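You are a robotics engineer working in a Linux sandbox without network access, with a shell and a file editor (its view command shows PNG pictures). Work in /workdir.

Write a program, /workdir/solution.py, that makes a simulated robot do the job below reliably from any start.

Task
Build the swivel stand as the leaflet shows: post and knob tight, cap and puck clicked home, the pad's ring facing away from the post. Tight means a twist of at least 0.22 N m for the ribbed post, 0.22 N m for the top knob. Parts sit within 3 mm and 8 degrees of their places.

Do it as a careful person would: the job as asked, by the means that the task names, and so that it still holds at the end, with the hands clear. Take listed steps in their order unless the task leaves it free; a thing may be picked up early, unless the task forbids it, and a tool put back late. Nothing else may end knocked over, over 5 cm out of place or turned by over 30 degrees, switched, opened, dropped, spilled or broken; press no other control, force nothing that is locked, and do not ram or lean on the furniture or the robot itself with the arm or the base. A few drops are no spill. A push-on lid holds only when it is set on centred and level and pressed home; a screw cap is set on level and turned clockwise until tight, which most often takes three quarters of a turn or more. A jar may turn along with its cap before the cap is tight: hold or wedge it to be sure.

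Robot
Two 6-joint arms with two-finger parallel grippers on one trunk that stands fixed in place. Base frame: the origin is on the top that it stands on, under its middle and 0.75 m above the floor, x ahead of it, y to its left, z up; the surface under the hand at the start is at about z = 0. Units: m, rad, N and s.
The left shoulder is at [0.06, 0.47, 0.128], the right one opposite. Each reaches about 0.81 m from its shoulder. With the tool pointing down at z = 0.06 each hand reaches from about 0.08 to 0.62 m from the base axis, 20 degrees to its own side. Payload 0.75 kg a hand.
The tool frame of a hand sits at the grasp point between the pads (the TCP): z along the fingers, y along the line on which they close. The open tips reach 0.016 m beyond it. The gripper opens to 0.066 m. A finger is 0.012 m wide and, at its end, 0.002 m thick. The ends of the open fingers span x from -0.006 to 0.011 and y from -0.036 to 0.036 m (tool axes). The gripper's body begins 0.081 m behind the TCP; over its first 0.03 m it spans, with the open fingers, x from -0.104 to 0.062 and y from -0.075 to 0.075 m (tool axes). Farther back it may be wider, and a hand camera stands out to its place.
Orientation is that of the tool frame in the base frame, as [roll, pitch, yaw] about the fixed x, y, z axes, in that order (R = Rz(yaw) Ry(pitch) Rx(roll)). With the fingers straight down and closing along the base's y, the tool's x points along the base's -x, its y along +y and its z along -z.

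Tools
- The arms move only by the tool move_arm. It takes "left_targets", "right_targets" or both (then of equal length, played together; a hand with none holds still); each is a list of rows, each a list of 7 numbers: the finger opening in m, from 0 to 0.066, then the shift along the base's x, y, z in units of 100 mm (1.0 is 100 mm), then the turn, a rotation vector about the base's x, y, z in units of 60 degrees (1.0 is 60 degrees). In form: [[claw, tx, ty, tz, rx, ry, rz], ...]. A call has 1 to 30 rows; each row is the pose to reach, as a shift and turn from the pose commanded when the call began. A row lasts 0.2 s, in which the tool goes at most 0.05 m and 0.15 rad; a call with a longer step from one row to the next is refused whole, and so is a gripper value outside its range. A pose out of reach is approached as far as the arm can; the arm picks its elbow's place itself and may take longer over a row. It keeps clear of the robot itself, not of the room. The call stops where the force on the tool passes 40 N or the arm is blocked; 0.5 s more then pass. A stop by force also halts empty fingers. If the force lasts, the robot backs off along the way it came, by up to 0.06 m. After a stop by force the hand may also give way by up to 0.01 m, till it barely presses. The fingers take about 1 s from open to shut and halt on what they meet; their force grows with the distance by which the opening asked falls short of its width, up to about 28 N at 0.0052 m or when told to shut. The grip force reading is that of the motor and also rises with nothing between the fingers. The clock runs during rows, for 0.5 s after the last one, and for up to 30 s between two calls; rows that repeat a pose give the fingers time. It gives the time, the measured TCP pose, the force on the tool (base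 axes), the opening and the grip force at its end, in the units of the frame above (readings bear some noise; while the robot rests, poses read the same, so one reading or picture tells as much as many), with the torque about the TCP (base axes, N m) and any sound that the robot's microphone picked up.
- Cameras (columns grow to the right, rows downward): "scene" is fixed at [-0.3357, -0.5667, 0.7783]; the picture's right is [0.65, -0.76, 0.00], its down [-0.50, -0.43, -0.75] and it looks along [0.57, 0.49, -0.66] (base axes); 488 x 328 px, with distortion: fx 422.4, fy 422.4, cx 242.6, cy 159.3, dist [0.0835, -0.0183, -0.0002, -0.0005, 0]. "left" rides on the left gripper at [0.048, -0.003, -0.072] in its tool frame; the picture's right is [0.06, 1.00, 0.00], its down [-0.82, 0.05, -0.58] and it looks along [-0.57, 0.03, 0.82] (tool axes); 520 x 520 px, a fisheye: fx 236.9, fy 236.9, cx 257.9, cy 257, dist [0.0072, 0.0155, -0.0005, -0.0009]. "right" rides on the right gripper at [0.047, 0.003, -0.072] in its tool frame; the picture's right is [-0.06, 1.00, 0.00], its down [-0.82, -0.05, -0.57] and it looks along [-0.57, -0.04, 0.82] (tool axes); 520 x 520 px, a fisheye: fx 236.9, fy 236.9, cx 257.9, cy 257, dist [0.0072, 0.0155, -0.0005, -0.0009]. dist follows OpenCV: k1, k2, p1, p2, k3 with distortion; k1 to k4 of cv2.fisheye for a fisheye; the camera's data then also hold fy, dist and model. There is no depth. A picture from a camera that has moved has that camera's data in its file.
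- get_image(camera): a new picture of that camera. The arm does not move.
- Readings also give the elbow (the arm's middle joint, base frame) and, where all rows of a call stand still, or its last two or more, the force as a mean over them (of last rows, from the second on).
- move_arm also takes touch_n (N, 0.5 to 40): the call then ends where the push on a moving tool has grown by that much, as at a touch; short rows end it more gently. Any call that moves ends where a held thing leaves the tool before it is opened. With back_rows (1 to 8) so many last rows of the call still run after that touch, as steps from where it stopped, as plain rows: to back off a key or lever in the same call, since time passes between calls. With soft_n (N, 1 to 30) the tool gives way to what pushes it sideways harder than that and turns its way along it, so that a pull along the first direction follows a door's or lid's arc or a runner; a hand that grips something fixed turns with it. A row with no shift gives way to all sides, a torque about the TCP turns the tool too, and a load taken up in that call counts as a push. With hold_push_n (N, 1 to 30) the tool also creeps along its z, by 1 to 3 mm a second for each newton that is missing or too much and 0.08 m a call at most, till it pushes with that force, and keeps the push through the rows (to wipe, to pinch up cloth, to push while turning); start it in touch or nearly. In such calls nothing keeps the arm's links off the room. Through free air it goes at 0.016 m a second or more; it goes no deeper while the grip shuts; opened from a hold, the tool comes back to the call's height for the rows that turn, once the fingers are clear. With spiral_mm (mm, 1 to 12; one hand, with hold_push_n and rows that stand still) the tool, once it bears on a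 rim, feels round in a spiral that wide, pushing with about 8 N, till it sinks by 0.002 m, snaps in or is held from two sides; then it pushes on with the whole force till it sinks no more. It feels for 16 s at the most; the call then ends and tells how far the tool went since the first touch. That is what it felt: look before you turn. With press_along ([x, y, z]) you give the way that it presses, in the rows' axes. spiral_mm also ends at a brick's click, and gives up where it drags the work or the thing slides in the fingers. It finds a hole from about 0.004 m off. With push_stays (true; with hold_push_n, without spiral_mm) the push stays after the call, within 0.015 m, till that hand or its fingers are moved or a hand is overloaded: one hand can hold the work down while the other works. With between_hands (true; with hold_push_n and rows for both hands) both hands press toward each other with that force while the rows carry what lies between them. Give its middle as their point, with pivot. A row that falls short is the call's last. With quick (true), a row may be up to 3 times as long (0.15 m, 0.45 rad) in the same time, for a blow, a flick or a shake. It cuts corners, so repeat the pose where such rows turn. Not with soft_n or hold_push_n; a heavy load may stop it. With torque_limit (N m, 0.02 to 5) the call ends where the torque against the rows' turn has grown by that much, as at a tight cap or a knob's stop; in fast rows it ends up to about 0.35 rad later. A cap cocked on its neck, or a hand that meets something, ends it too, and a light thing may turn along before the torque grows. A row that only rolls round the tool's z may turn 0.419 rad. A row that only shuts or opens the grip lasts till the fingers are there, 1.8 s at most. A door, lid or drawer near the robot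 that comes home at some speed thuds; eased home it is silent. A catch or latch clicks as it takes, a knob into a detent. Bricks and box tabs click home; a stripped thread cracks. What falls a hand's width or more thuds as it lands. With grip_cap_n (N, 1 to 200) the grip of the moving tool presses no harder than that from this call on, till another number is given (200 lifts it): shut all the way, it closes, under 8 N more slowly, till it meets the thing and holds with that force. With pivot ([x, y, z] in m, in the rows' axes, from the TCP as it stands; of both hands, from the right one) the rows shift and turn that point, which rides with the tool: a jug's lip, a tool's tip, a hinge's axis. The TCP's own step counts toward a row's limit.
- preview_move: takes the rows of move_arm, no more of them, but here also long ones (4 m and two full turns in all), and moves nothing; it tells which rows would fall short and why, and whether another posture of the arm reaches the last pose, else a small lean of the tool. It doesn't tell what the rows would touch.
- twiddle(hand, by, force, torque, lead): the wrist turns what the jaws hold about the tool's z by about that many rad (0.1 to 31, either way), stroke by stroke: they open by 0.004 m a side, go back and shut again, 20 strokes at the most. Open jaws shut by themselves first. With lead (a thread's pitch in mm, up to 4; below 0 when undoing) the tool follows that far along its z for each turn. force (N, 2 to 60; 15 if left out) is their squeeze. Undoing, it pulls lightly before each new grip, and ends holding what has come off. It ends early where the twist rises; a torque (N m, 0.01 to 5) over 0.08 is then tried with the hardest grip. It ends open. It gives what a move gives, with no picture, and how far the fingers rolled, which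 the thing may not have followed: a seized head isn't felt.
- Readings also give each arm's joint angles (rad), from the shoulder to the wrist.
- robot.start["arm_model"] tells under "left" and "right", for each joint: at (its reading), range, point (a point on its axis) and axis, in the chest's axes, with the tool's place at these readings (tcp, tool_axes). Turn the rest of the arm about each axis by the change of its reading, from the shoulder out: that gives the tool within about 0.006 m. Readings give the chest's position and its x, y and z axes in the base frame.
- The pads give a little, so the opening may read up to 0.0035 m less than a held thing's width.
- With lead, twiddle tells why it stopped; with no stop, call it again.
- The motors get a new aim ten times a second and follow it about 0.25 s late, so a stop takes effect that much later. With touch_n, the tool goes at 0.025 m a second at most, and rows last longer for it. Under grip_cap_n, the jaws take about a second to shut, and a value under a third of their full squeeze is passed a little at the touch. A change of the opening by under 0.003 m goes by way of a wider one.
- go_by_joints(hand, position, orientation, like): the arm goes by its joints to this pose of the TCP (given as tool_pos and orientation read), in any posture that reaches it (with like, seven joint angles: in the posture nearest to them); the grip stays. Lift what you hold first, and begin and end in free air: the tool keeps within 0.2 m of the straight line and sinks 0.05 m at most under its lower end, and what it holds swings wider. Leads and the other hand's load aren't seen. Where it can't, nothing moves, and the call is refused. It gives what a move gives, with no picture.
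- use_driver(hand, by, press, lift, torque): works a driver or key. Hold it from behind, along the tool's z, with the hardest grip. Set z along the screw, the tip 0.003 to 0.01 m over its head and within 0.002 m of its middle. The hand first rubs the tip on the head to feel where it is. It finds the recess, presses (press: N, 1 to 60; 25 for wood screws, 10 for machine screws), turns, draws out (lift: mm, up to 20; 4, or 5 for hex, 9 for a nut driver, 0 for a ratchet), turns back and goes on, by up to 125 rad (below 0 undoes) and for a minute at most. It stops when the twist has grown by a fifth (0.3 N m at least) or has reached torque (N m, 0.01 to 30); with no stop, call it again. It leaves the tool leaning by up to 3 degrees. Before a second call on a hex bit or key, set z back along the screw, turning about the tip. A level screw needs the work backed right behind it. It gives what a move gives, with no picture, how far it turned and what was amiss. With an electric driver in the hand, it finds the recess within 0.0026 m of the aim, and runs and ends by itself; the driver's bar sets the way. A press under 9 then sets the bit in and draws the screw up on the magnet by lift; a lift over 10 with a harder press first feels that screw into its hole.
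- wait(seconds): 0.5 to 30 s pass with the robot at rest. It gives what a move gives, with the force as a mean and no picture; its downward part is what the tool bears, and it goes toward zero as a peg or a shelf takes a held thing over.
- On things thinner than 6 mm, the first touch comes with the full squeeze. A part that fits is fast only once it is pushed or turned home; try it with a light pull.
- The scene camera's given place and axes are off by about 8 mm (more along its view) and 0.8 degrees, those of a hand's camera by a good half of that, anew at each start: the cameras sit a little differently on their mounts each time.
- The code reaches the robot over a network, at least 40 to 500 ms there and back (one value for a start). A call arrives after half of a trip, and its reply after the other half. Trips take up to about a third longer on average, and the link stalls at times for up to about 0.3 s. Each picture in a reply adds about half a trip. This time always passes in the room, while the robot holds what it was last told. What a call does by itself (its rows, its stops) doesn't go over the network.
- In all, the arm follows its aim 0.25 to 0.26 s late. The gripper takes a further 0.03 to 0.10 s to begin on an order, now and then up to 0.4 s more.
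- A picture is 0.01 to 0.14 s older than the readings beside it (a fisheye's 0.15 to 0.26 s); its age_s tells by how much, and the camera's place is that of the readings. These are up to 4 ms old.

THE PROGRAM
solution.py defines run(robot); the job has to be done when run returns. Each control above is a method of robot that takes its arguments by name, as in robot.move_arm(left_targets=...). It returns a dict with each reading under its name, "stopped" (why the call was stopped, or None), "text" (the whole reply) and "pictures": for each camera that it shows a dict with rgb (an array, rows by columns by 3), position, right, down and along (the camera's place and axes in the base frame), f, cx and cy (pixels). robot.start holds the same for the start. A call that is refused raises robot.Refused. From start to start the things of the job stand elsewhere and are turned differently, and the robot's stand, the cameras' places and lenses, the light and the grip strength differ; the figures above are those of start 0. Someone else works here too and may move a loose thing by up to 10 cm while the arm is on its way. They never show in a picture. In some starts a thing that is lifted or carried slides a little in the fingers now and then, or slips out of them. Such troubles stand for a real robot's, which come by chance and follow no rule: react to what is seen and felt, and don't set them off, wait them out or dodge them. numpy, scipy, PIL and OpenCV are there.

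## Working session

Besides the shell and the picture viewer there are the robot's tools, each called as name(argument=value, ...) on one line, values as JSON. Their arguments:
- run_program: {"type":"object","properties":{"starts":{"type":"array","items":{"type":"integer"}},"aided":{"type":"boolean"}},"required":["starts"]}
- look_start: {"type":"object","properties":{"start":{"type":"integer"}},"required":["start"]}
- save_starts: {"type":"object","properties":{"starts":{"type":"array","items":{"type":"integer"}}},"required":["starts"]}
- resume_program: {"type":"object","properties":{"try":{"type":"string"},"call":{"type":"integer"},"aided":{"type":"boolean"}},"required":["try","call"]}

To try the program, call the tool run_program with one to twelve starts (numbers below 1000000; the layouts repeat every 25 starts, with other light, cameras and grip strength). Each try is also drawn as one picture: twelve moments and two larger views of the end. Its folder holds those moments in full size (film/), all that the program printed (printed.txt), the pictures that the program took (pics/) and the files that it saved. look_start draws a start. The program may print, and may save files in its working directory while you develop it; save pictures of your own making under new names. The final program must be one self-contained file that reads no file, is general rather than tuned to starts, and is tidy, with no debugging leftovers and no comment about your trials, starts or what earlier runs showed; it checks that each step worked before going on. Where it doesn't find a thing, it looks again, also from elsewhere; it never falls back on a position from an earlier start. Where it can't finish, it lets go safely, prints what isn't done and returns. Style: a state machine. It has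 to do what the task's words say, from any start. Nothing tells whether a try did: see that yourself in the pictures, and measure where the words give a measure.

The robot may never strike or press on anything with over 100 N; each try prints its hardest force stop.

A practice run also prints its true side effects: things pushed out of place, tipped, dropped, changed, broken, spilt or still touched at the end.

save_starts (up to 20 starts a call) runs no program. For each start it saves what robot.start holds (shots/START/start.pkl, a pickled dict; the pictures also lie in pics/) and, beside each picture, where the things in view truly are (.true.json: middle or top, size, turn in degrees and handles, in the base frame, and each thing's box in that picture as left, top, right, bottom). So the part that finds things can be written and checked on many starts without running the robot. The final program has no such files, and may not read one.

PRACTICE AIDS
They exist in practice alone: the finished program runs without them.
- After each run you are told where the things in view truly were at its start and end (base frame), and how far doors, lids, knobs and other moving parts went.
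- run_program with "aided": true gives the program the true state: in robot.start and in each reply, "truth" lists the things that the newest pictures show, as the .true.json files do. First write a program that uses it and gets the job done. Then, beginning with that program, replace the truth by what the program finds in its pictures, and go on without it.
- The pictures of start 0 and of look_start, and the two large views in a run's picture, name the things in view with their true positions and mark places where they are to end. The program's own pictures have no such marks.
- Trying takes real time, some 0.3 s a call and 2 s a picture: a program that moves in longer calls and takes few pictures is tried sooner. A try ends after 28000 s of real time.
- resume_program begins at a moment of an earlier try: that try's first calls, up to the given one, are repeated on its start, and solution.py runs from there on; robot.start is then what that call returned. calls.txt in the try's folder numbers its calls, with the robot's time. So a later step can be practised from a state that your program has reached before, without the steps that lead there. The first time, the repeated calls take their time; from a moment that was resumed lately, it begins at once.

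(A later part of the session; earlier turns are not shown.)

```bash
cd /workdir && ls -la . src tmp | head -120 && wc -l src/*.py dev.py
```

```text
.:
total 60
drwxr-xr-x  9 agent agent 4096 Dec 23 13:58 .
drwxr-xr-x 22 root  root  4096 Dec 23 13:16 ..
drwxr-xr-x  2 agent agent 4096 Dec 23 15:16 __pycache__
-rw-r--r--  1 agent agent 7186 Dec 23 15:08 dev.py
-rw-r--r--  1 agent agent 3556 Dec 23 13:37 explib.py
-rw-r--r--  1 agent agent 2107 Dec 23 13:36 geo.py
-rw-r--r--  1 agent agent 1589 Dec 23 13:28 kin.py
drwxr-xr-x  2 agent agent 4096 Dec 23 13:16 pics
drwxr-xr-x 31 agent agent 4096 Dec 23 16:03 runs
drwxr-xr-x 27 agent agent 4096 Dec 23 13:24 shots
-rw-r--r--  1 agent agent 1826 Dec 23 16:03 solution.py
drwxr-xr-x  2 agent agent 4096 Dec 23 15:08 src
drwxr-xr-x  3 agent agent 4096 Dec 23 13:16 start0
drwxr-xr-x  2 agent agent 4096 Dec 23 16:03 tmp

src:
total 100
drwxr-xr-x 2 agent agent  4096 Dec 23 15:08 .
drwxr-xr-x 9 agent agent  4096 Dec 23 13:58 ..
-rw-r--r-- 1 agent agent  4487 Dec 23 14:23 a_base.py
-rw-r--r-- 1 agent agent  8398 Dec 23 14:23 b_shapes.py
-rw-r--r-- 1 agent agent 12776 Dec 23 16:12 c_vision.py
-rw-r--r-- 1 agent agent 10355 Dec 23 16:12 d_arm.py
-rw-r--r-- 1 agent agent  9051 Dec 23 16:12 e_world.py
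-rw-r--r-- 1 agent agent  8138 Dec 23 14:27 f_find.py
-rw-r--r-- 1 agent agent  7954 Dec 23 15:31 g_plan.py
-rw-r--r-- 1 agent agent 11687 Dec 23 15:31 h_task.py
-rw-r--r-- 1 agent agent  3988 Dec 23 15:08 i_job.py

tmp:
total 163652
drwxr-xr-x 2 agent agent      4096 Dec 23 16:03 .
drwxr-xr-x 9 agent agent      4096 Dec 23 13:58 ..
-rw-r--r-- 1 agent agent 166645354 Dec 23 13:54 W2.pkl
-rw-r--r-- 1 agent agent    803425 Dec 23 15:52 a.png
-rw-r--r-- 1 agent agent      5474 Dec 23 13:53 ba.py
-rw-r--r-- 1 agent agent      4242 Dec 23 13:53 ba2.py
-rw-r--r-- 1 agent agent      1092 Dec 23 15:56 f.py
-rw-r--r-- 1 agent agent      1084 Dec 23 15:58 f2.py
-rw-r--r-- 1 agent agent      4279 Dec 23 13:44 fing.py
-rw-r--r-- 1 agent agent      1418 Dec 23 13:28 h.py
-rw-r--r-- 1 agent agent       979 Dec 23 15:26 j.py
-rw-r--r-- 1 agent agent       642 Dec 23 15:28 k.py
-rw-r--r-- 1 agent agent      1787 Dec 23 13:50 km.py
-rw-r--r-- 1 agent agent     22267 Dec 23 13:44 mounts.pkl
-rw-r--r-- 1 agent agent       521 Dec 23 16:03 o.py
-rw-r--r-- 1 agent agent       827 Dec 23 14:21 s1.py
-rw-r--r-- 1 agent agent       329 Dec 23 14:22 s2.py
-rw-r--r-- 1 agent agent      1540 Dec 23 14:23 s3.py
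-rw-r--r-- 1 agent agent      1098 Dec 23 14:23 s4.py
-rw-r--r-- 1 agent agent       956 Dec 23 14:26 s5.py
-rw-r--r-- 1 agent agent       811 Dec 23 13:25 sheet.py
-rw-r--r-- 1 agent agent       175 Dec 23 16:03 sol_dev.py
-rw-r--r-- 1 agent agent       563 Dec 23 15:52 t.py
-rw-r--r-- 1 agent agent       820 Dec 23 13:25 tab.py
-rw-r--r-- 1 agent agent       590 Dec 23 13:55 v.py
  155 src/a_base.py
  144 src/b_shapes.py
  247 src/c_vision.py
  207 src/d_arm.py
  176 src/e_world.py
  131 src/f_find.py
  166 src/g_plan.py
  238 src/h_task.py
   87 src/i_job.py
  116 dev.py
 1667 total
```

```bash
cd /workdir && cat src/a_base.py src/b_shapes.py
```

```text
import itertools
from dataclasses import dataclass, field, replace
from functools import cached_property, lru_cache

import cv2
import numpy as np
from scipy.optimize import linear_sum_assignment
from scipy.spatial.transform import Rotation

MM = 1e-3
DEG = np.pi / 180
HANDS = ("left", "right")
OPEN = 0.066
UP = np.array([0.0, 0.0, 1.0])
DOWN = np.diag([-1.0, 1.0, -1.0])


# ---------------------------------------------------------------- poses

def rx(a):
    c, s = np.cos(a), np.sin(a)
    return np.array([[1.0, 0, 0], [0, c, -s], [0, s, c]])


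def ry(a):
    c, s = np.cos(a), np.sin(a)
    return np.array([[c, 0, s], [0, 1.0, 0], [-s, 0, c]])


def rz(a):
    c, s = np.cos(a), np.sin(a)
    return np.array([[c, -s, 0], [s, c, 0], [0, 0, 1.0]])


def turn(vector):
    return cv2.Rodrigues(np.array(vector, float))[0]


def turn_vector(R):
    return Rotation.from_matrix(R).as_rotvec()


def pose(p=(0, 0, 0), R=None):
    T = np.eye(4)
    T[:3, 3] = p
    if R is not None:
        T[:3, :3] = R
    return T


def inverse(T):
    return pose(-T[:3, 3] @ T[:3, :3], T[:3, :3].T)


def apply(T, points):
    return np.asarray(points) @ T[:3, :3].T + T[:3, 3]


def shifted(T, shift):
    return pose(T[:3, 3] + shift, T[:3, :3])


def nudged(T, twist):
    """T shifted by twist[:3] and turned about its own origin by twist[3:], in base axes."""
    return pose(T[:3, 3] + twist[:3], turn(twist[3:]) @ T[:3, :3])


def twist_between(A, B):
    """The twist that nudges A onto B."""
    return np.r_[B[:3, 3] - A[:3, 3], turn_vector(B[:3, :3] @ A[:3, :3].T)]


def skew(v):
    return np.array([[0.0, -v[2], v[1]], [v[2], 0, -v[0]], [-v[1], v[0], 0]])


def adjoint(T):
    """Turns a twist in the frame T into one about the base's origin."""
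    A = np.kron(np.eye(2), T[:3, :3])
    A[:3, 3:] = skew(T[:3, 3]) @ T[:3, :3]
    return A


def yaw_of(T):
    return np.arctan2(T[1, 0] - T[0, 1], T[0, 0] + T[1, 1])


def tilt_of(T):
    return np.arccos(min(1.0, abs(T[2, 2])))


def wrap(a, period=2 * np.pi):
    return (a + period / 2) % period - period / 2


def norm(v):
    return np.sqrt((np.asarray(v) ** 2).sum(-1))


def unit(v):
    return v / np.maximum(norm(v), 1e-12)[..., None]


def cross(a, b):
    return a[..., [1, 2, 0]] * b[..., [2, 0, 1]] - a[..., [2, 0, 1]] * b[..., [1, 2, 0]]


# ---------------------------------------------------------------- kinematics

SIDE = {"left": -1.0, "right": 1.0}
SHOULDER = {"left": np.array([0.06, 0.47, 0.128]), "right": np.array([0.06, -0.47, 0.128])}
UPPER_ARM, FOREARM, WRIST_TO_TCP, ELBOW_SET = 0.30588, 0.3, 0.19974, 0.1959
JOINT_MIN = np.array([-2.9, -1.7, 0.42, -1.5, 0.4, -2.97])
JOINT_MAX = np.array([2.9, 1.17, 3.02, 1.5, 2.14, 2.97])


def joint_axes(hand, q):
    """The tool pose, and each joint's axis and a point on it."""
    s, shoulder = SIDE[hand], SHOULDER[hand]
    waist = rz(s * q[0])
    elbow = shoulder + (waist @ ry(q[1] + ELBOW_SET))[:, 2] * UPPER_ARM
    forearm = waist @ ry(q[1] + q[2]) @ rz(s * q[3])
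    wrist = elbow + forearm[:, 2] * FOREARM
    R = forearm @ ry(q[4]) @ rz(s * q[5])
    axes = np.array([s * UP, waist[:, 1], waist[:, 1], s * forearm[:, 2], forearm[:, 1], s * R[:, 2]])
    return pose(wrist + R[:, 2] * WRIST_TO_TCP, R), axes, np.array([shoulder] * 2 + [elbow] + [wrist] * 3)


def forward(hand, q):
    return joint_axes(hand, q)[0]


def jacobian(hand, q):
    T, axes, points = joint_axes(hand, q)
    return np.vstack([cross(axes, T[:3, 3] - points).T, axes.T])


def joints_for(hand, T):
    """Elbow-up joint angles; the elbow is straight where T is too far away."""
    s = SIDE[hand]
    wrist = T[:3, 3] - T[:3, 2] * WRIST_TO_TCP - SHOULDER[hand]
    heading = np.arctan2(wrist[1], wrist[0])
    span = np.clip(norm(wrist), 0.02, UPPER_ARM + FOREARM - 1e-6)
    slope = np.arctan2(norm(wrist[:2]), wrist[2])
    upper = slope - np.arccos((UPPER_ARM ** 2 + span ** 2 - FOREARM ** 2) / (2 * UPPER_ARM * span)) - ELBOW_SET
    fore = slope + np.arccos((FOREARM ** 2 + span ** 2 - UPPER_ARM ** 2) / (2 * FOREARM * span))
    M = (rz(heading) @ ry(fore)).T @ T[:3, :3]
    return np.array([s * heading, upper, fore - upper, s * np.arctan2(M[1, 2], M[0, 2]),
                     np.arccos(np.clip(M[2, 2], -1, 1)), s * np.arctan2(M[2, 1], -M[2, 0])])


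def joint_margin(hand, T):
    """How far (rad) the tightest joint is from its limit; below zero T is out of reach."""
    q = joints_for(hand, T)
    return min((q - JOINT_MIN).min(), (JOINT_MAX - q).min())


# ---------------------------------------------------------------- shapes of the parts

TABLE, DARK, DARK_SIDE, WHITE, WHITE_SIDE, STEEL, STEEL_SIDE, RED, RED_SIDE, CREAM, CREAM_SIDE = range(11)
# Colours relative to that of the table top.
COLOURS = np.array([[0.85, 0.85, 0.85], [0.45, 0.32, 0.27], [0.15, 0.13, 0.12], [1.9, 1.35, 1.1],
                    [1.0, 0.75, 0.6], [1.25, 0.89, 0.74], [0.7, 0.65, 0.62], [1.4, 0.25, 0.2],
                    [0.7, 0.15, 0.13], [1.6, 1.1, 0.85], [1.2, 0.85, 0.7]])
OCTAGON = np.array([[1, 0], [0, 1], [0.70711, 0.70711], [0.70711, -0.70711]])


@dataclass(eq=False)
class Solid:
    """A rounded rectangle (a circle if half equals corner) drawn out along z, maybe with a hole."""
    half: np.ndarray
    corner: float
    low: float
    high: float
    paint: int
    frame: np.ndarray
    hole: "Solid" = None
    outlines: str = "top foot sides"

    def span(self, origin, rays):
        """Where rays (own frame) enter and leave, and whether they enter by an end face."""
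        rays = np.where(abs(rays) < 1e-9, 1e-9, rays)
        a, b = (self.low - origin[2]) / rays[:, 2], (self.high - origin[2]) / rays[:, 2]
        if self.half.max() <= self.corner:
            square = rays[:, 0] ** 2 + rays[:, 1] ** 2
            middle = -(rays[:, :2] @ origin[:2]) / square
            under = middle ** 2 - (origin[:2] @ origin[:2] - self.corner ** 2) / square
            chord = np.sign(under) * np.sqrt(abs(under))
            near, far = middle - chord, middle + chord
        else:
            reach = abs(OCTAGON) @ (self.half - self.corner) + self.corner
            speed = rays[:, :2] @ OCTAGON.T + 1e-12
            middle, chord = -(OCTAGON @ origin[:2]) / speed, reach / abs(speed)
            near, far = (middle - chord).max(1), (middle + chord).min(1)
        ends = np.minimum(a, b)
        return np.maximum(near, ends), np.minimum(far, np.maximum(a, b)), ends > near

    def cast(self, origin, rays):
        """Depth (inf for a miss) and paint of the first surface that each ray meets."""
        near, far, on_end = self.span(origin, rays)
        if self.hole:
            enter, leave, _ = self.hole.span(origin, rays)
            inside = (enter <= near + 1e-7) & (leave > near)
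            on_floor = origin[2] + leave * rays[:, 2] < self.hole.low + 1e-6
            near, on_end = np.where(inside, leave + 1e-7, near), np.where(inside, on_floor, on_end)
        return np.where((near < far) & (near > 0), near, np.inf), np.where(on_end, self.paint, self.paint + 1)

    def distance(self, points):
        """Distance of points (own frame) from the surface, below zero inside."""
        d = abs(points[:, :2]) - (self.half - self.corner)
        side = norm(np.maximum(d, 0)) + np.minimum(d.max(1), 0) - self.corner
        end = np.maximum(self.low - points[:, 2], points[:, 2] - self.high)
        return np.hypot(np.maximum(side, 0), np.maximum(end, 0)) + np.minimum(np.maximum(side, end), 0)

    def rim(self, step):
        """Points round the outline as (corner x, corner y, angle of the normal)."""
        if self.half.max() <= self.corner:
            count = int(np.clip(2 * np.pi * self.corner / step, 12, 110))
            return np.c_[np.zeros((count, 2)), np.arange(count) * 2 * np.pi / count]
        rows = []
        for k, (x, y) in enumerate(((1, 0), (0, 1), (-1, 0), (0, -1))):
            count = int(np.clip(2 * self.half[1 - k % 2] / step, 3, 30))
            rows += [(x or t, y or t, k * np.pi / 2) for t in (2 * np.arange(count) + 1) / count - 1]
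        return np.array(rows)

    def marks(self, eye, step):
        """Points on the outlines seen from eye, as rim() plus (share of the height, is upright)."""
        rim, rows = self.rim(step), [np.zeros((0, 5))]
        for name, level in (("foot", 0.0), ("top", 1.0)):
            if name in self.outlines:
                rows.append(np.c_[rim, np.full(len(rim), level), np.zeros(len(rim))])
        if "sides" in self.outlines:
            signs = np.array([[1, 1], [-1, 1], [-1, -1], [1, -1]])
            towards = signs * (self.half - self.corner) - eye[:2]
            ahead = np.arctan2(-eye[1], -eye[0])
            bearing = wrap(np.arctan2(towards[:, 1], towards[:, 0]) - ahead)
            spread = np.arcsin(np.minimum(1, self.corner / norm(towards)))
            count = int(np.clip((self.high - self.low) * norm(eye[:2]) / norm(eye) / step, 1, 16))
            for side in (1, -1):
                k = np.argmax(side * bearing + spread)
                angle = ahead + bearing[k] + side * (spread[k] + np.pi / 2)
                rows.append(np.array([(*signs[k], angle, (i + 0.5) / count, 1) for i in range(count)]))
        return np.vstack(rows)

    def points(self, marks):
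        """Places and tangents of marks in the part's frame."""
        c, s = np.cos(marks[:, 2]), np.sin(marks[:, 2])
        places = np.c_[marks[:, :2] * (self.half - self.corner) + self.corner * np.c_[c, s],
                       self.low + marks[:, 3] * (self.high - self.low)]
        tangents = np.where(marks[:, 4:] > 0, UP, np.c_[-s, c, 0 * c])
        return apply(self.frame, places), tangents @ self.frame[:3, :3].T


def box(half, corner, low, high, paint, at=(0, 0), yaw=0, hole=None, outlines="top foot sides", frame=None):
    """A solid from sizes in mm and degrees; hole is (half, corner, floor)."""
    frame = pose((at[0] * MM, at[1] * MM, 0), rz(yaw * DEG)) if frame is None else frame
    if hole:
        hole = box(*hole, high, paint, frame=frame, outlines="top foot" if hole[2] <= 0 else "top")
    return Solid(np.array(half) * MM, corner * MM, low * MM, high * MM, paint, frame, hole, outlines)


def disc(radius, low, high, paint, bore=None, floor=None, **more):
    hole = bore and ((bore, bore), bore, low if floor is None else floor)
    return box((radius, radius), radius, low, high, paint, hole=hole, **more)


POCKETS = [38.2 * rz(a * DEG)[:2, 0] for a in (45, 135, 225, 315)]
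ROUND_PIN, SQUARE_PIN, LINK_PIN = np.array([36.0, 42.0]), np.array([44.3, -36.0]), np.array([-89.3, 0.0])
SHAPES = {
    "plate": [disc(65.9, 0, 4.2, DARK), disc(61.5, 4.2, 7.6, DARK, outlines="top"),
              disc(10.7, 7.6, 44.8, DARK), disc(3.2, 44.8, 59.4, STEEL)]
             + [disc(16.3, 7.6, 10.8, DARK, bore=15.1, at=at, outlines="top") for at in POCKETS],
    "slug": [disc(13.45, 0, 13.3, STEEL)],
    "cover": [disc(65.4, 0, 19.6, DARK), disc(19.85, 24, 34, DARK, bore=11.4, outlines="top")],
    "trim": [disc(20.8, 0, 7.45, STEEL, bore=11.6)],
    "post": [disc(19.4, 0, 39.5, DARK), disc(8.8, 39.5, 71.6, STEEL), disc(3.3, 71.6, 85.4, STEEL)],
    "glide": [disc(19.45, 0, 7.35, WHITE, bore=9.15)],
    "collar": [disc(23.8, 0, 17.25, DARK, bore=9.35), disc(4.0, 9.1, 21.8, STEEL, at=ROUND_PIN),
               box((4.9, 4.9), 0.5, 9.1, 24, STEEL, at=SQUARE_PIN), disc(2.7, 24, 32.5, STEEL, at=SQUARE_PIN)]
              + [disc(10.9, 0, 9.1, DARK, at=at) for at in (ROUND_PIN, SQUARE_PIN)]
              + [box((17, 7.9), 0, 0, 9.1, DARK, at=0.65 * at, yaw=np.arctan2(at[1], at[0]) / DEG)
                 for at in (ROUND_PIN, SQUARE_PIN)],
    "knob": [disc(19.0, 0, 17.3, DARK), disc(12.15, 17, 19.75, STEEL, outlines="top")],
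    "cradle": [disc(17.85, 16.9, 25.3, DARK, bore=14.3, floor=21.5), disc(10.5, 0, 16.9, DARK)],
    "link": [box((10.6, 10.6), 7.5, 0, 15.2, DARK, hole=((5.05, 5.05), 0, 0)),
             box((44.55, 8.55), 0, 0, 15.2, DARK, at=(-54.55, 0)),
             box((4.2, 4.2), 0.5, 15.2, 25.8, STEEL, at=LINK_PIN)],
    "puck": [disc(13.9, 0, 11.3, WHITE)],
    "cap": [disc(8.7, 0, 10.1, RED)],
    "socket": [box((15.7, 9.8), 2, 0, 35.8, DARK, hole=((6.05, 3.6), 0, 14))],
    "pad": [box((42.3, 50.3), 9.5, -3.5, 3.5, DARK, frame=pose((0, 0, 0.072), rx(np.pi / 2))),
            disc(23.35, 3.4, 3.6, WHITE, bore=19.3, frame=pose((0, 0, 0.0757), rx(np.pi / 2)), outlines="top"),
            box((5.5, 3.2), 0, 0, 22, DARK)],
}
SHAPES["holder"] = [box((49.5, 21.5), 0, 0, 3, CREAM), box((32, 8.5), 0, 3, 27, CREAM, outlines="")]
SHAPES["pad in holder"] = SHAPES["holder"] + [replace(s, frame=shifted(s.frame, 7 * MM * UP), hole=s.hole and replace(
    s.hole, frame=shifted(s.frame, 7 * MM * UP))) for s in SHAPES["pad"]]
SHAPES["leaflet"] = [box((94, 210), 0, 0, 3, CREAM),
                     box((2, 210), 0, 0, 303, CREAM, frame=pose((-0.09, 0, 0), ry(28.5 * DEG)), outlines="")]
```

```bash
cd /workdir && cat src/c_vision.py src/d_arm.py
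```

```text
# ---------------------------------------------------------------- hand cameras

# Corners of a finger's outline in the tool frame, for the finger at +y with the gripper shut.
FINGER = np.array([[19.58, 27.51, -41.62], [8.69, 0.2, 16.09], [-1.31, -0.14, 15.26], [-30.49, 8.08, -63.94],
                   [-18.64, 7.22, -45.38], [-20.05, 8.39, -74.71]]) * MM
FINGER_EDGES = ((0, 1, 0.4, 0.95, 16), (1, 2, 0.15, 0.85, 6), (2, 3, 0.03, 0.85, 20), (4, 5, 0.5, 0.85, 6))
FINGER_COVER = np.array([[11.5, -1.5, 18], [-2, -1.7, 16], [-30, 6, -64], [-20, 6, -75], [20, 80, -75],
                         [33, 80, -38], [25, 19, -33]]) * MM


@dataclass(eq=False)
class Body:
    """A rigid thing: its solids, and its pose on its parent (the table, another body or an arm)."""
    kind: str
    solids: list
    local: np.ndarray
    parent: object = None
    slot: slice = None
    doubt: float = 0.0

    def rests_on(self, other):
        """Whether it is the other body or is carried by it."""
        return self is other or isinstance(self.parent, Body) and self.parent.rests_on(other)

    @property
    def T(self):
        return self.parent.T @ self.local if self.parent else self.local

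    def effect(self):
        return adjoint(self.T)

    def correct(self, step):
        self.local = self.local @ pose(step[:3], turn(step[3:]))


class Lens:
    """A fisheye lens."""

    def __init__(self, picture):
        self.f, self.centre = picture["f"], np.array([picture["cx"], picture["cy"]])
        self.angle = np.linspace(0, 2.0, 801)
        self.radius = self.f * self.angle * np.polyval([*picture["dist"][::-1], 1], self.angle ** 2)

    def project(self, points):
        off_axis = np.maximum(norm(points[..., :2]), 1e-12)
        radius = np.interp(np.arctan2(off_axis, points[..., 2]), self.angle, self.radius)
        return self.centre + points[..., :2] * (radius / off_axis)[..., None]

    def rays(self, pixels):
        offset = pixels - self.centre
        angle = np.interp(norm(offset), self.radius, self.angle)[..., None]
        return np.concatenate([unit(offset) * np.sin(angle), np.cos(angle)], -1)


def sample(image, pixels, how=cv2.INTER_LINEAR):
    """The image's values at pixels of any array shape."""
    flat = pixels.reshape(-1, 2).astype(np.float32)
    grid = np.zeros((len(flat) // 256 + 1, 256, 2), np.float32)
    grid.reshape(-1, 2)[:len(flat)] = flat
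    values = cv2.remap(image, grid, None, how).reshape(-1, *image.shape[2:])
    return values[:len(flat)].reshape(*pixels.shape[:-1], *image.shape[2:])


def finger_points(corners, opening, side):
    return (corners + [0, opening / 2, 0]) * [1, side, 1]


def find_mount(picture, given, opening):
    """The camera's true pose in the tool frame, from where the fingers' outlines lie in its picture."""
    lens, blue = Lens(picture), picture["rgb"][..., 2].astype(np.float32)
    points, tangents = [], []
    for side in (1, -1):
        corners = finger_points(FINGER, opening, side)
        for a, b, first, last, count in FINGER_EDGES:
            points += [corners[a] + t * (corners[b] - corners[a]) for t in np.linspace(first, last, count)]
            tangents += [side * (corners[b] - corners[a])] * count
    points, tangents = np.array(points), np.array(tangents)

    def outline(twist, shift=0.0):
        return lens.project(apply(inverse(nudged(given, twist)), points + shift))

    twist, prior = np.zeros(6), np.diag(1 / np.repeat([4 * MM, 0.006], 3) ** 2)
    outward = unit(outline(twist, 1e-3 * tangents) - outline(twist))[:, ::-1] * [-1, 1]
    shifts = np.array(list(itertools.product(np.arange(-14, 15) * MM, repeat=3)))
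    pixels, soft = outline(twist, -shifts[:, None]), cv2.GaussianBlur(np.minimum(blue, 120), (0, 0), 2)
    twist[:3] = shifts[(sample(soft, pixels + 3 * outward) - sample(soft, pixels - 3 * outward)).sum(1).argmax()]
    sharp = cv2.GaussianBlur(blue, (0, 0), 0.7)
    for reach in (10, 6, 3, 2):
        track = outline(twist)[:, None] + np.arange(-reach, reach + 0.01, 0.25)[:, None] * outward[:, None]
        slope = sample(sharp, track + 0.75 * outward[:, None]) - sample(sharp, track - 0.75 * outward[:, None])
        found = track[np.arange(len(track)), slope.argmax(1)]
        for _ in range(6):
            errors = ((outline(twist) - found) * outward).sum(1) / 0.4
            J = np.array([((outline(twist + d) - outline(twist)) * outward).sum(1) / 0.4e-6 for d in np.eye(6) * 1e-6])
            weighted = J * (slope.max(1) > 20) / (1 + errors ** 2)
            twist = twist - np.linalg.solve(weighted @ J.T + prior, weighted @ errors + prior @ twist)
    return nudged(given, twist)


class Photo:
    """A hand camera's picture, in colours relative to the table's, and where it is free of fingers."""

    def __init__(self, picture, arm):
        self.arm, self.q, self.lens, rgb = arm, arm.q, Lens(picture), picture["rgb"]
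        self.rgb = rgb  # DEV
        rows, columns = np.indices(rgb.shape[:2])
        off_centre = np.hypot(columns - self.lens.centre[0], rows - self.lens.centre[1]) / self.lens.f
        self.free = ((off_centre < 1.135) & (rows < 455)).astype(np.uint8)
        self.free[:3] = self.free[:, :3] = self.free[:, -3:] = 0
        for side in (1, -1):
            corners = apply(inverse(arm.mount), finger_points(FINGER_COVER, arm.width, side))
            outline = np.linspace(corners, np.roll(corners, -1, 0), 12, axis=1).reshape(-1, 3)
            cv2.fillPoly(self.free, [self.lens.project(outline).round().astype(np.int32)], 0)
        seen = rgb[::3, ::3][self.free[::3, ::3] > 0].astype(np.float32)
        blue = seen[(seen[:, 2] > 1.25 * seen[:, 0]) & (seen[:, 1] > 1.15 * seen[:, 0]) & (seen[:, 2] > 80)]
        table = np.percentile(blue, 60, axis=0) if len(blue) > 50 else (110, 155, 185)
        self.grey_ratio = float(table[2] / table[0])
        self.colour = cv2.GaussianBlur(rgb.astype(np.float32) / np.float32(table), (0, 0), 0.6)

    @property
    def camera(self):
        return self.arm.true_pose(self.q) @ self.arm.mount

    @cached_property
    def clutter(self):
        """How surely (0 to 1) each pixel shows something other than the bare table."""
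        red, _, blue = cv2.split(self.colour)
        bare = ((red < 1.2 * blue) & (red > 0.7 * blue) & (blue > 0.6) & (self.free > 0)).astype(np.float32)
        weight = cv2.blur(bare, (61, 61))
        red, blue = (c * (weight + 0.02) / (cv2.blur(c * bare, (61, 61)) + 0.02) for c in (red, blue))
        greyness = (red / (blue + 0.01) - 1) / (self.grey_ratio - 1)
        return np.clip(np.maximum((greyness - 0.2) / 0.25, (0.56 - blue) / 0.14), 0, 1)

    def shows(self, pixels):
        return sample(self.free, pixels, cv2.INTER_NEAREST) > 0


def cast(bodies, origin, rays):
    """Depth, paint and solid number of what each ray meets first among the bodies."""
    depth, paint, number = np.full(len(rays), np.inf), np.zeros(len(rays), int), np.zeros(len(rays), int)
    for k, (body, solid) in enumerate(((b, s) for b in bodies for s in b.solids), 1):
        T = body.T @ solid.frame
        middle = T[:3, 3] + T[:3, 2] * (solid.low + solid.high) / 2 - origin
        bound = solid.half @ solid.half + (solid.high - solid.low) ** 2 / 4
        near = np.flatnonzero((rays @ middle) ** 2 > middle @ middle - bound)
        if len(near):
            d, p = solid.cast((origin - T[:3, 3]) @ T[:3, :3], rays[near] @ T[:3, :3])
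            first = d < depth[near]
            depth[near[first]], paint[near[first]], number[near[first]] = d[first], p[first], k
    return depth, paint, number


@dataclass
class Edges:
    """Points of a body's outline, each with the plane through the camera in which it was seen."""
    points: np.ndarray
    planes: np.ndarray
    weights: np.ndarray
    expected: float
    codes: np.ndarray = None  # DEV

    def errors(self, camera, T):
        """In pixels."""
        return (unit(apply(inverse(camera) @ T, self.points)) * self.planes).sum(1)

    def normal_equations(self, camera, T, scale):
        """Robust least squares for a twist of the body; scale is the error (pixels) still trusted."""
        levers = self.points @ T[:3, :3].T
        sights = levers + T[:3, 3] - camera[:3, 3]
        pull = self.planes @ camera[:3, :3].T / norm(sights)[:, None]
        errors = (sights * pull).sum(1)
        J = np.hstack([pull, cross(levers, pull)])
        weighted = J.T * (self.weights / (1 + (errors / scale) ** 2) ** 2 / max(scale, 0.8) ** 2)
        return weighted @ J, weighted @ errors

    def bias(self, camera, T, focal):
        """Covariance of the error in the pose that blur and glare cause, however many points there are."""
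        points = apply(T, self.points)
        sight, radius = points.mean(0) - camera[:3, 3], norm(points - points.mean(0)).mean() + MM
        pixel = norm(sight) / focal
        C = np.diag(np.repeat([0.2 * pixel, 0.3 * pixel / radius], 3) ** 2)
        C[:3, :3] += np.outer(sight, sight) * (0.4 * pixel / radius) ** 2
        return C

    def agreement(self, camera, T, within=1.0):
        """The share of the expected outline that was seen where the body is thought to be."""
        return (self.weights * (abs(self.errors(camera, T)) < within)).sum() / max(self.expected, 6.0)


def find_edges(photo, camera, wanted, bodies, reach):
    """Look for the outlines of the wanted bodies up to reach pixels from where they are expected."""
    eye, lens, rows = camera[:3, 3], photo.lens, []
    codes = []  # DEV
    for k, body in enumerate(wanted):
        seen_from = inverse(camera) @ body.T
        for solid in body.solids:
            local_eye = apply(inverse(body.T @ solid.frame), eye)
            for shape in filter(None, (solid, solid.hole)):
                marks = shape.marks(local_eye, 3.5 * norm(local_eye - UP * solid.high) / lens.f)
                places, tangents = shape.points(marks)
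                rows.append(np.c_[places, apply(seen_from, places), tangents @ seen_from[:3, :3].T,
                                  np.full(len(marks), k)])
                codes.append(np.c_[marks, np.full((len(marks), 2), [body.solids.index(solid), shape is not solid])])  # DEV
    rows = np.vstack(rows)
    codes = np.vstack(codes)[photo.shows(lens.project(rows[:, 3:6]))]  # DEV
    rows = rows[photo.shows(lens.project(rows[:, 3:6]))]
    pixels = lens.project(rows[:, 3:6])
    along = unit(lens.project(rows[:, 3:6] + 1e-4 * rows[:, 6:9]) - pixels)
    across = along[:, ::-1] * [1, -1]

    flanks = lens.rays(np.vstack([pixels - 0.7 * across, pixels + 0.7 * across])) @ camera[:3, :3].T
    depth, paint, number = (a.reshape(2, -1) for a in cast(bodies, eye, flanks))
    distance = norm(rows[:, 3:6])
    keep = (paint[0] != paint[1]) & (depth.min(0) > distance * 0.96 - 2 * MM) & (depth.min(0) < distance + 4 * MM)
    keep |= (number[0] != number[1]) & (abs(depth.min(0) - distance) < 2 * MM) & (depth.max(0) > distance + 1.5 * MM)
    shade = np.where(depth[0] < depth[1], -0.1, 0.1)[keep, None]
    rows, pixels, along, across, paint = rows[keep], pixels[keep], along[keep], across[keep], paint[:, keep]
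    codes = codes[keep]  # DEV
    contrast = np.where((paint[0] == paint[1])[:, None], shade, COLOURS[paint[1]] - COLOURS[paint[0]])
    worth = np.clip(norm(contrast) / 0.8, 0.25, 1) * np.where(paint.sum(0) == STEEL_SIDE + TABLE, 0.3, 1)

    offsets = np.arange(-reach - 1, reach + 1.01, 0.5)
    track = pixels[:, None] + offsets[:, None] * across[:, None]
    profile = sum(sample(photo.colour, track + d * along[:, None], cv2.INTER_CUBIC) for d in (-1, 0, 1)) / 3
    slope = profile[:, 2:] - profile[:, :-2]
    strength = norm(slope)
    right_way = np.clip(2.5 * (slope * unit(contrast)[:, None]).sum(2) / (strength + 1e-9), 0, 1)
    before, at, after = strength[:, :-2], strength[:, 1:-1], strength[:, 2:]
    merit = (np.sqrt(at) * right_way[:, 1:-1] * np.exp(-0.7 * (offsets[2:-2] / reach) ** 2)
             * ((at >= before) & (at > after) & (at > 0.012) & photo.shows(track[:, 2:-2])))
    best = np.arange(len(rows)), merit.argmax(1)
    bend = np.minimum(before[best] - 2 * at[best] + after[best], -1e-9)
    offset = offsets[2:-2][best[1]] + np.clip(0.25 * (before[best] - after[best]) / bend, -0.5, 0.5)
    found = pixels + offset[:, None] * across
    planes = cross(lens.rays(found - along / 2), lens.rays(found + along / 2))
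    planes /= (planes * lens.rays(found + across)).sum(1)[:, None]
    weights = worth * np.minimum(1, at[best] / (0.06 * worth + 0.01)) * (merit[best] > 0)

    edges = {}
    for k, body in enumerate(wanted):
        own = rows[:, 9] == k
        hit = own & (weights > 0)
        edges[body] = Edges(rows[hit, :3], planes[hit], weights[hit], worth[own].sum())
        edges[body].codes = codes[hit]  # DEV
    return edges


# ---------------------------------------------------------------- arms

SLACK = np.array([4.0, 12.5, 6, 3, 3.5, 6]) * 1e-3
STIFFNESS = np.array([120.0, 210, 190, 25, 50, 20])
SHOULDER_ONLY = np.eye(6)[1]
ROW_SHIFT, ROW_TURN, ROW_ROLL, MAX_ROWS = 0.046, 0.138, 0.38, 30


class Setback(Exception):
    """A step did not go as planned; the state machine looks again and tries anew."""


def camera_pose(picture):
    u, _, v = np.linalg.svd(np.stack([picture["right"], picture["down"], picture["along"]], 1))
    return pose(picture["position"], u @ v)


class Arm:
    """One arm: its readings, the errors between them and the truth, and the play that friction causes."""
    parent = None

    def __init__(self, robot, hand):
        self.robot, self.hand, self.slot = robot, hand, None
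        self.offsets, self.drift, self.base = np.zeros(6), np.zeros(6), np.eye(4)
        self.read(robot.start)
        picture = robot.start["pictures"][hand]
        self.mount = find_mount(picture, inverse(forward(hand, self.q)) @ camera_pose(picture), self.width)
        self.aim, self.opening, self.anchored = self.q.copy(), OPEN, False
        self.bias, self.slack = np.zeros(6), SLACK.copy()

    # ---- from readings to the truth

    def true_pose(self, q):
        return self.base @ forward(self.hand, q + self.offsets + self.drift)

    def joints(self, T):
        """The joint readings at which the tool truly is at T."""
        return joints_for(self.hand, inverse(self.base) @ T) - self.offsets - self.drift

    def margin(self, T):
        """How far (rad) the tightest joint is from its limit; below zero T is out of reach."""
        q = self.joints(T)
        return min((q - JOINT_MIN).min(), (JOINT_MAX - q).min())

    def effect(self, q=None):
        _, axes, points = joint_axes(self.hand, (self.q if q is None else q) + self.offsets + self.drift)
        joints = adjoint(self.base) @ np.vstack([cross(points, axes).T, axes.T])
        return np.hstack([joints, joints, adjoint(self.base @ pose(SHOULDER[self.hand]))])

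    def correct(self, step):
        shoulder = SHOULDER[self.hand]
        self.offsets, self.drift = self.offsets + step[:6], self.drift + step[6:12]
        self.base = self.base @ pose(shoulder + step[12:15], turn(step[15:])) @ pose(-shoulder)
        self.T = self.true_pose(self.q)

    def read(self, reply):
        R = Rotation.from_euler("xyz", reply[f"{self.hand}_orientation"]).as_matrix()
        self.reply, self.width = reply, reply[f"{self.hand}_grip_width"]
        self.q = joints_for(self.hand, pose(reply[f"{self.hand}_tool_pos"], R))
        self.T = self.true_pose(self.q)

    def photograph(self):
        return Photo(self.robot.get_image(camera=self.hand)["pictures"][self.hand], self)

    # ---- moving

    def timed(self, aims, pace):
        """Rows of joint angles along a polyline of aims, eased at both ends."""
        aims = np.vstack([self.aim, aims])
        poses = [forward(self.hand, aim) for aim in aims]
        steps = np.array([twist_between(a, b) for a, b in zip(poses, poses[1:])])
        times = np.r_[0, np.cumsum(np.maximum(norm(steps[:, :3]) / ROW_SHIFT, norm(steps[:, 3:]) / ROW_TURN) + 1e-9)]
        speeds = np.ones(1)
        while speeds.sum() * 0.2 * pace < times[-1]:
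            ramp = np.arange(len(speeds) + 1)
            speeds = np.minimum(1 + 2 * np.minimum(ramp, ramp[::-1]), 5)
        marks = np.cumsum(speeds) / speeds.sum() * times[-1]
        return list(np.stack([np.interp(marks, times, column) for column in aims.T], 1))

    def play(self, rows):
        for first in range(0, len(rows), MAX_ROWS):
            start, part = forward(self.hand, self.aim), rows[first:first + MAX_ROWS]
            twists = np.array([twist_between(start, forward(self.hand, aim)) for aim in part])
            targets = np.c_[np.full(len(part), self.opening), twists[:, :3] * 10, twists[:, 3:] / (60 * DEG)]
            self.read(self.robot.move_arm(**{f"{self.hand}_targets": targets.tolist()}))
            self.aim = part[-1].copy()
            if self.reply["stopped"]:
                self.aim, self.anchored = self.q + self.bias, False
                raise Setback(f"the {self.hand} arm {self.reply['stopped']}")

    def follow(self, path, pace=1.0, free=True):
        """Take the joints through the path, each led by its friction. In free air that lead is then learnt
        from where they got to, and taken off again so that they don't creep."""
        start, place, aim, aims = self.q, self.q, self.aim, []
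        heading = np.zeros(6)
        for q in path:
            moves = abs(q - place) > (1e-6 if q is path[-1] else 0.003)
            heading = np.where(moves, np.sign(q - place), heading)
            lead = self.bias + heading * self.slack
            if not aims:
                aims.append(np.where(moves, place + lead, aim))
            place, aim = np.where(moves, q, place), np.where(moves, q + lead, aim)
            aims.append(aim)
        self.play(self.timed(aims, pace) + ([aim, aim, aim - heading * self.slack] if free else [aim]))
        if free:
            surprise, long_way = (place - self.q) * abs(heading), min(1.0, abs(self.q - start).max() / 0.3)
            self.bias += surprise * (0.4 + 0.6 * long_way)
            self.slack = np.clip(self.slack + heading * surprise * 0.4 * (1 - long_way), 0.3 * SLACK, 2.2 * SLACK)

    def line(self, q, T):
        """Joint angles along the straight way from the posture q to the pose T."""
        goal = self.joints(T)
        unrolled = [self.true_pose(np.r_[end[:5], 0]) for end in (q, goal)]
        twist = twist_between(*unrolled)
        count = int(max(norm(twist[:3]) / 0.02, norm(twist[3:]) / 0.1, abs(goal[5] - q[5]) / 0.15)) + 1
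        return [np.r_[self.joints(nudged(unrolled[0], share * twist))[:5], q[5] + share * (goal[5] - q[5])]
                for share in np.arange(1, count + 1) / count]

    def go(self, *poses, pace=1.0, free=True):
        path = [self.q]
        for T in poses:
            path += self.line(path[-1], T)
        self.follow(path[1:], pace, free)

    def trim(self, q, T, point, level, exact=()):
        """The joint steps from q that bring a point of the tool to its place at T. Each joint that moves
        lands a little off, so as few as will do are moved."""
        now = self.true_pose(q)
        here = pose(apply(now, point), now[:3, :3])
        weights = 1 / np.array([0.2 * MM, 0.2 * MM, level, 0.008, 0.008, 0.008])
        J = weights[:, None] * (adjoint(pose(-here[:3, 3])) @ self.effect(q)[:, :6])
        error = weights * twist_between(here, pose(apply(T, point), T[:3, :3]))
        loaded = np.clip((self.aim - self.q - self.bias) / self.slack, -1, 1)
        rough, choices = np.isin(range(6), exact, invert=True), []
        for used in itertools.product((0, 1), repeat=6):
            if any(used * rough):
                step = np.linalg.lstsq(J * used, error, rcond=1e-9)[0] * used
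                scatter = used * rough * norm(J.T) * (0.5e-3 + 0.06 * self.slack * abs(np.sign(step) - loaded))
                choices.append((norm(J @ step - error) ** 2 + norm(scatter) ** 2, step))
        return min(choices, key=lambda choice: choice[0])[1]

    def is_at(self, q, T, point, within, level):
        now = self.true_pose(q)
        error = apply(now, point) - apply(T, point)
        return norm(error[:2]) < within and abs(error[2]) < level and norm(twist_between(now, T)[3:]) < 0.02

    def settle(self, T, point, within, level):
        for _ in range(6):
            if self.is_at(self.q, T, point, within, level):
                return
            self.follow([self.q + self.trim(self.q, T, point, level * 0.2 * MM / within)])

    def swung(self, q, point, height):
        """The posture in which the shoulder alone has brought a point of the tool to that height."""
        for _ in range(3):
            place = apply(self.true_pose(q), point)
            q = q + SHOULDER_ONLY * (place[2] - height) / norm(place[:2] - SHOULDER[self.hand][:2])
        return q

    def swing_down(self, point, height):
        """Lower by one joint, so that the way is the same however friction delays it."""
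        self.follow([self.swung(self.q, point, height)], pace=0.15, free=False)

    def swing_up(self, point, height):
        for _ in range(5):
            if apply(self.T, point)[2] < height:
                self.follow([self.swung(self.q, point, height + 3 * MM)], pace=0.3)

    def line_up(self, T, point, within):
        """Trim the other joints until a swing of the shoulder will bring the point to its place at T."""
        for attempt in range(8):
            self.swing_up(point, apply(T, point)[2] + 2 * MM)
            q = self.swung(self.q, point, apply(T, point)[2])
            if self.is_at(q, T, point, within * (1 + attempt / 6), MM):
                return
            self.follow([self.q + self.trim(q, T, point, 0.2 * MM, exact=[1]) * (1 - SHOULDER_ONLY)])

    def press(self, force):
        """Push straight down on what the hand rests on, with about that force and no other load."""
        roll = self.aim[5]
        aim = self.q + self.bias - jacobian(self.hand, self.q + self.offsets)[2] * force / STIFFNESS
        self.play(self.timed([np.r_[aim[:5], roll if force else aim[5]]], 0.3))

    @property
    def roll(self):
        """The wrist's angle, clockwise from above."""
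        return SIDE[self.hand] * self.aim[5]

    def roll_to(self, angle, pace=1.0):
        """Turn the wrist alone; gives the torque (N m) that then holds it back."""
        count = int(abs(angle - self.roll) / (ROW_ROLL * pace)) + 1
        self.play(np.linspace(self.aim, np.r_[self.aim[:5], SIDE[self.hand] * angle], count + 1)[1:])
        return self.reply[f"{self.hand}_torque"][2]

    def open_to(self, opening):
        self.opening = float(np.clip(opening, 0, OPEN))
        self.play([self.aim] * 2)

    def anchor(self):
        """Command the present pose outright, so that the aim is known exactly."""
        T = forward(self.hand, self.aim)
        self.read(self.robot.go_by_joints(hand=self.hand, position=T[:3, 3].tolist(),
                                          orientation=Rotation.from_matrix(T[:3, :3]).as_euler("xyz").tolist(),
                                          like=np.insert(self.aim, 2, 0).tolist()))
        self.anchored = True
```

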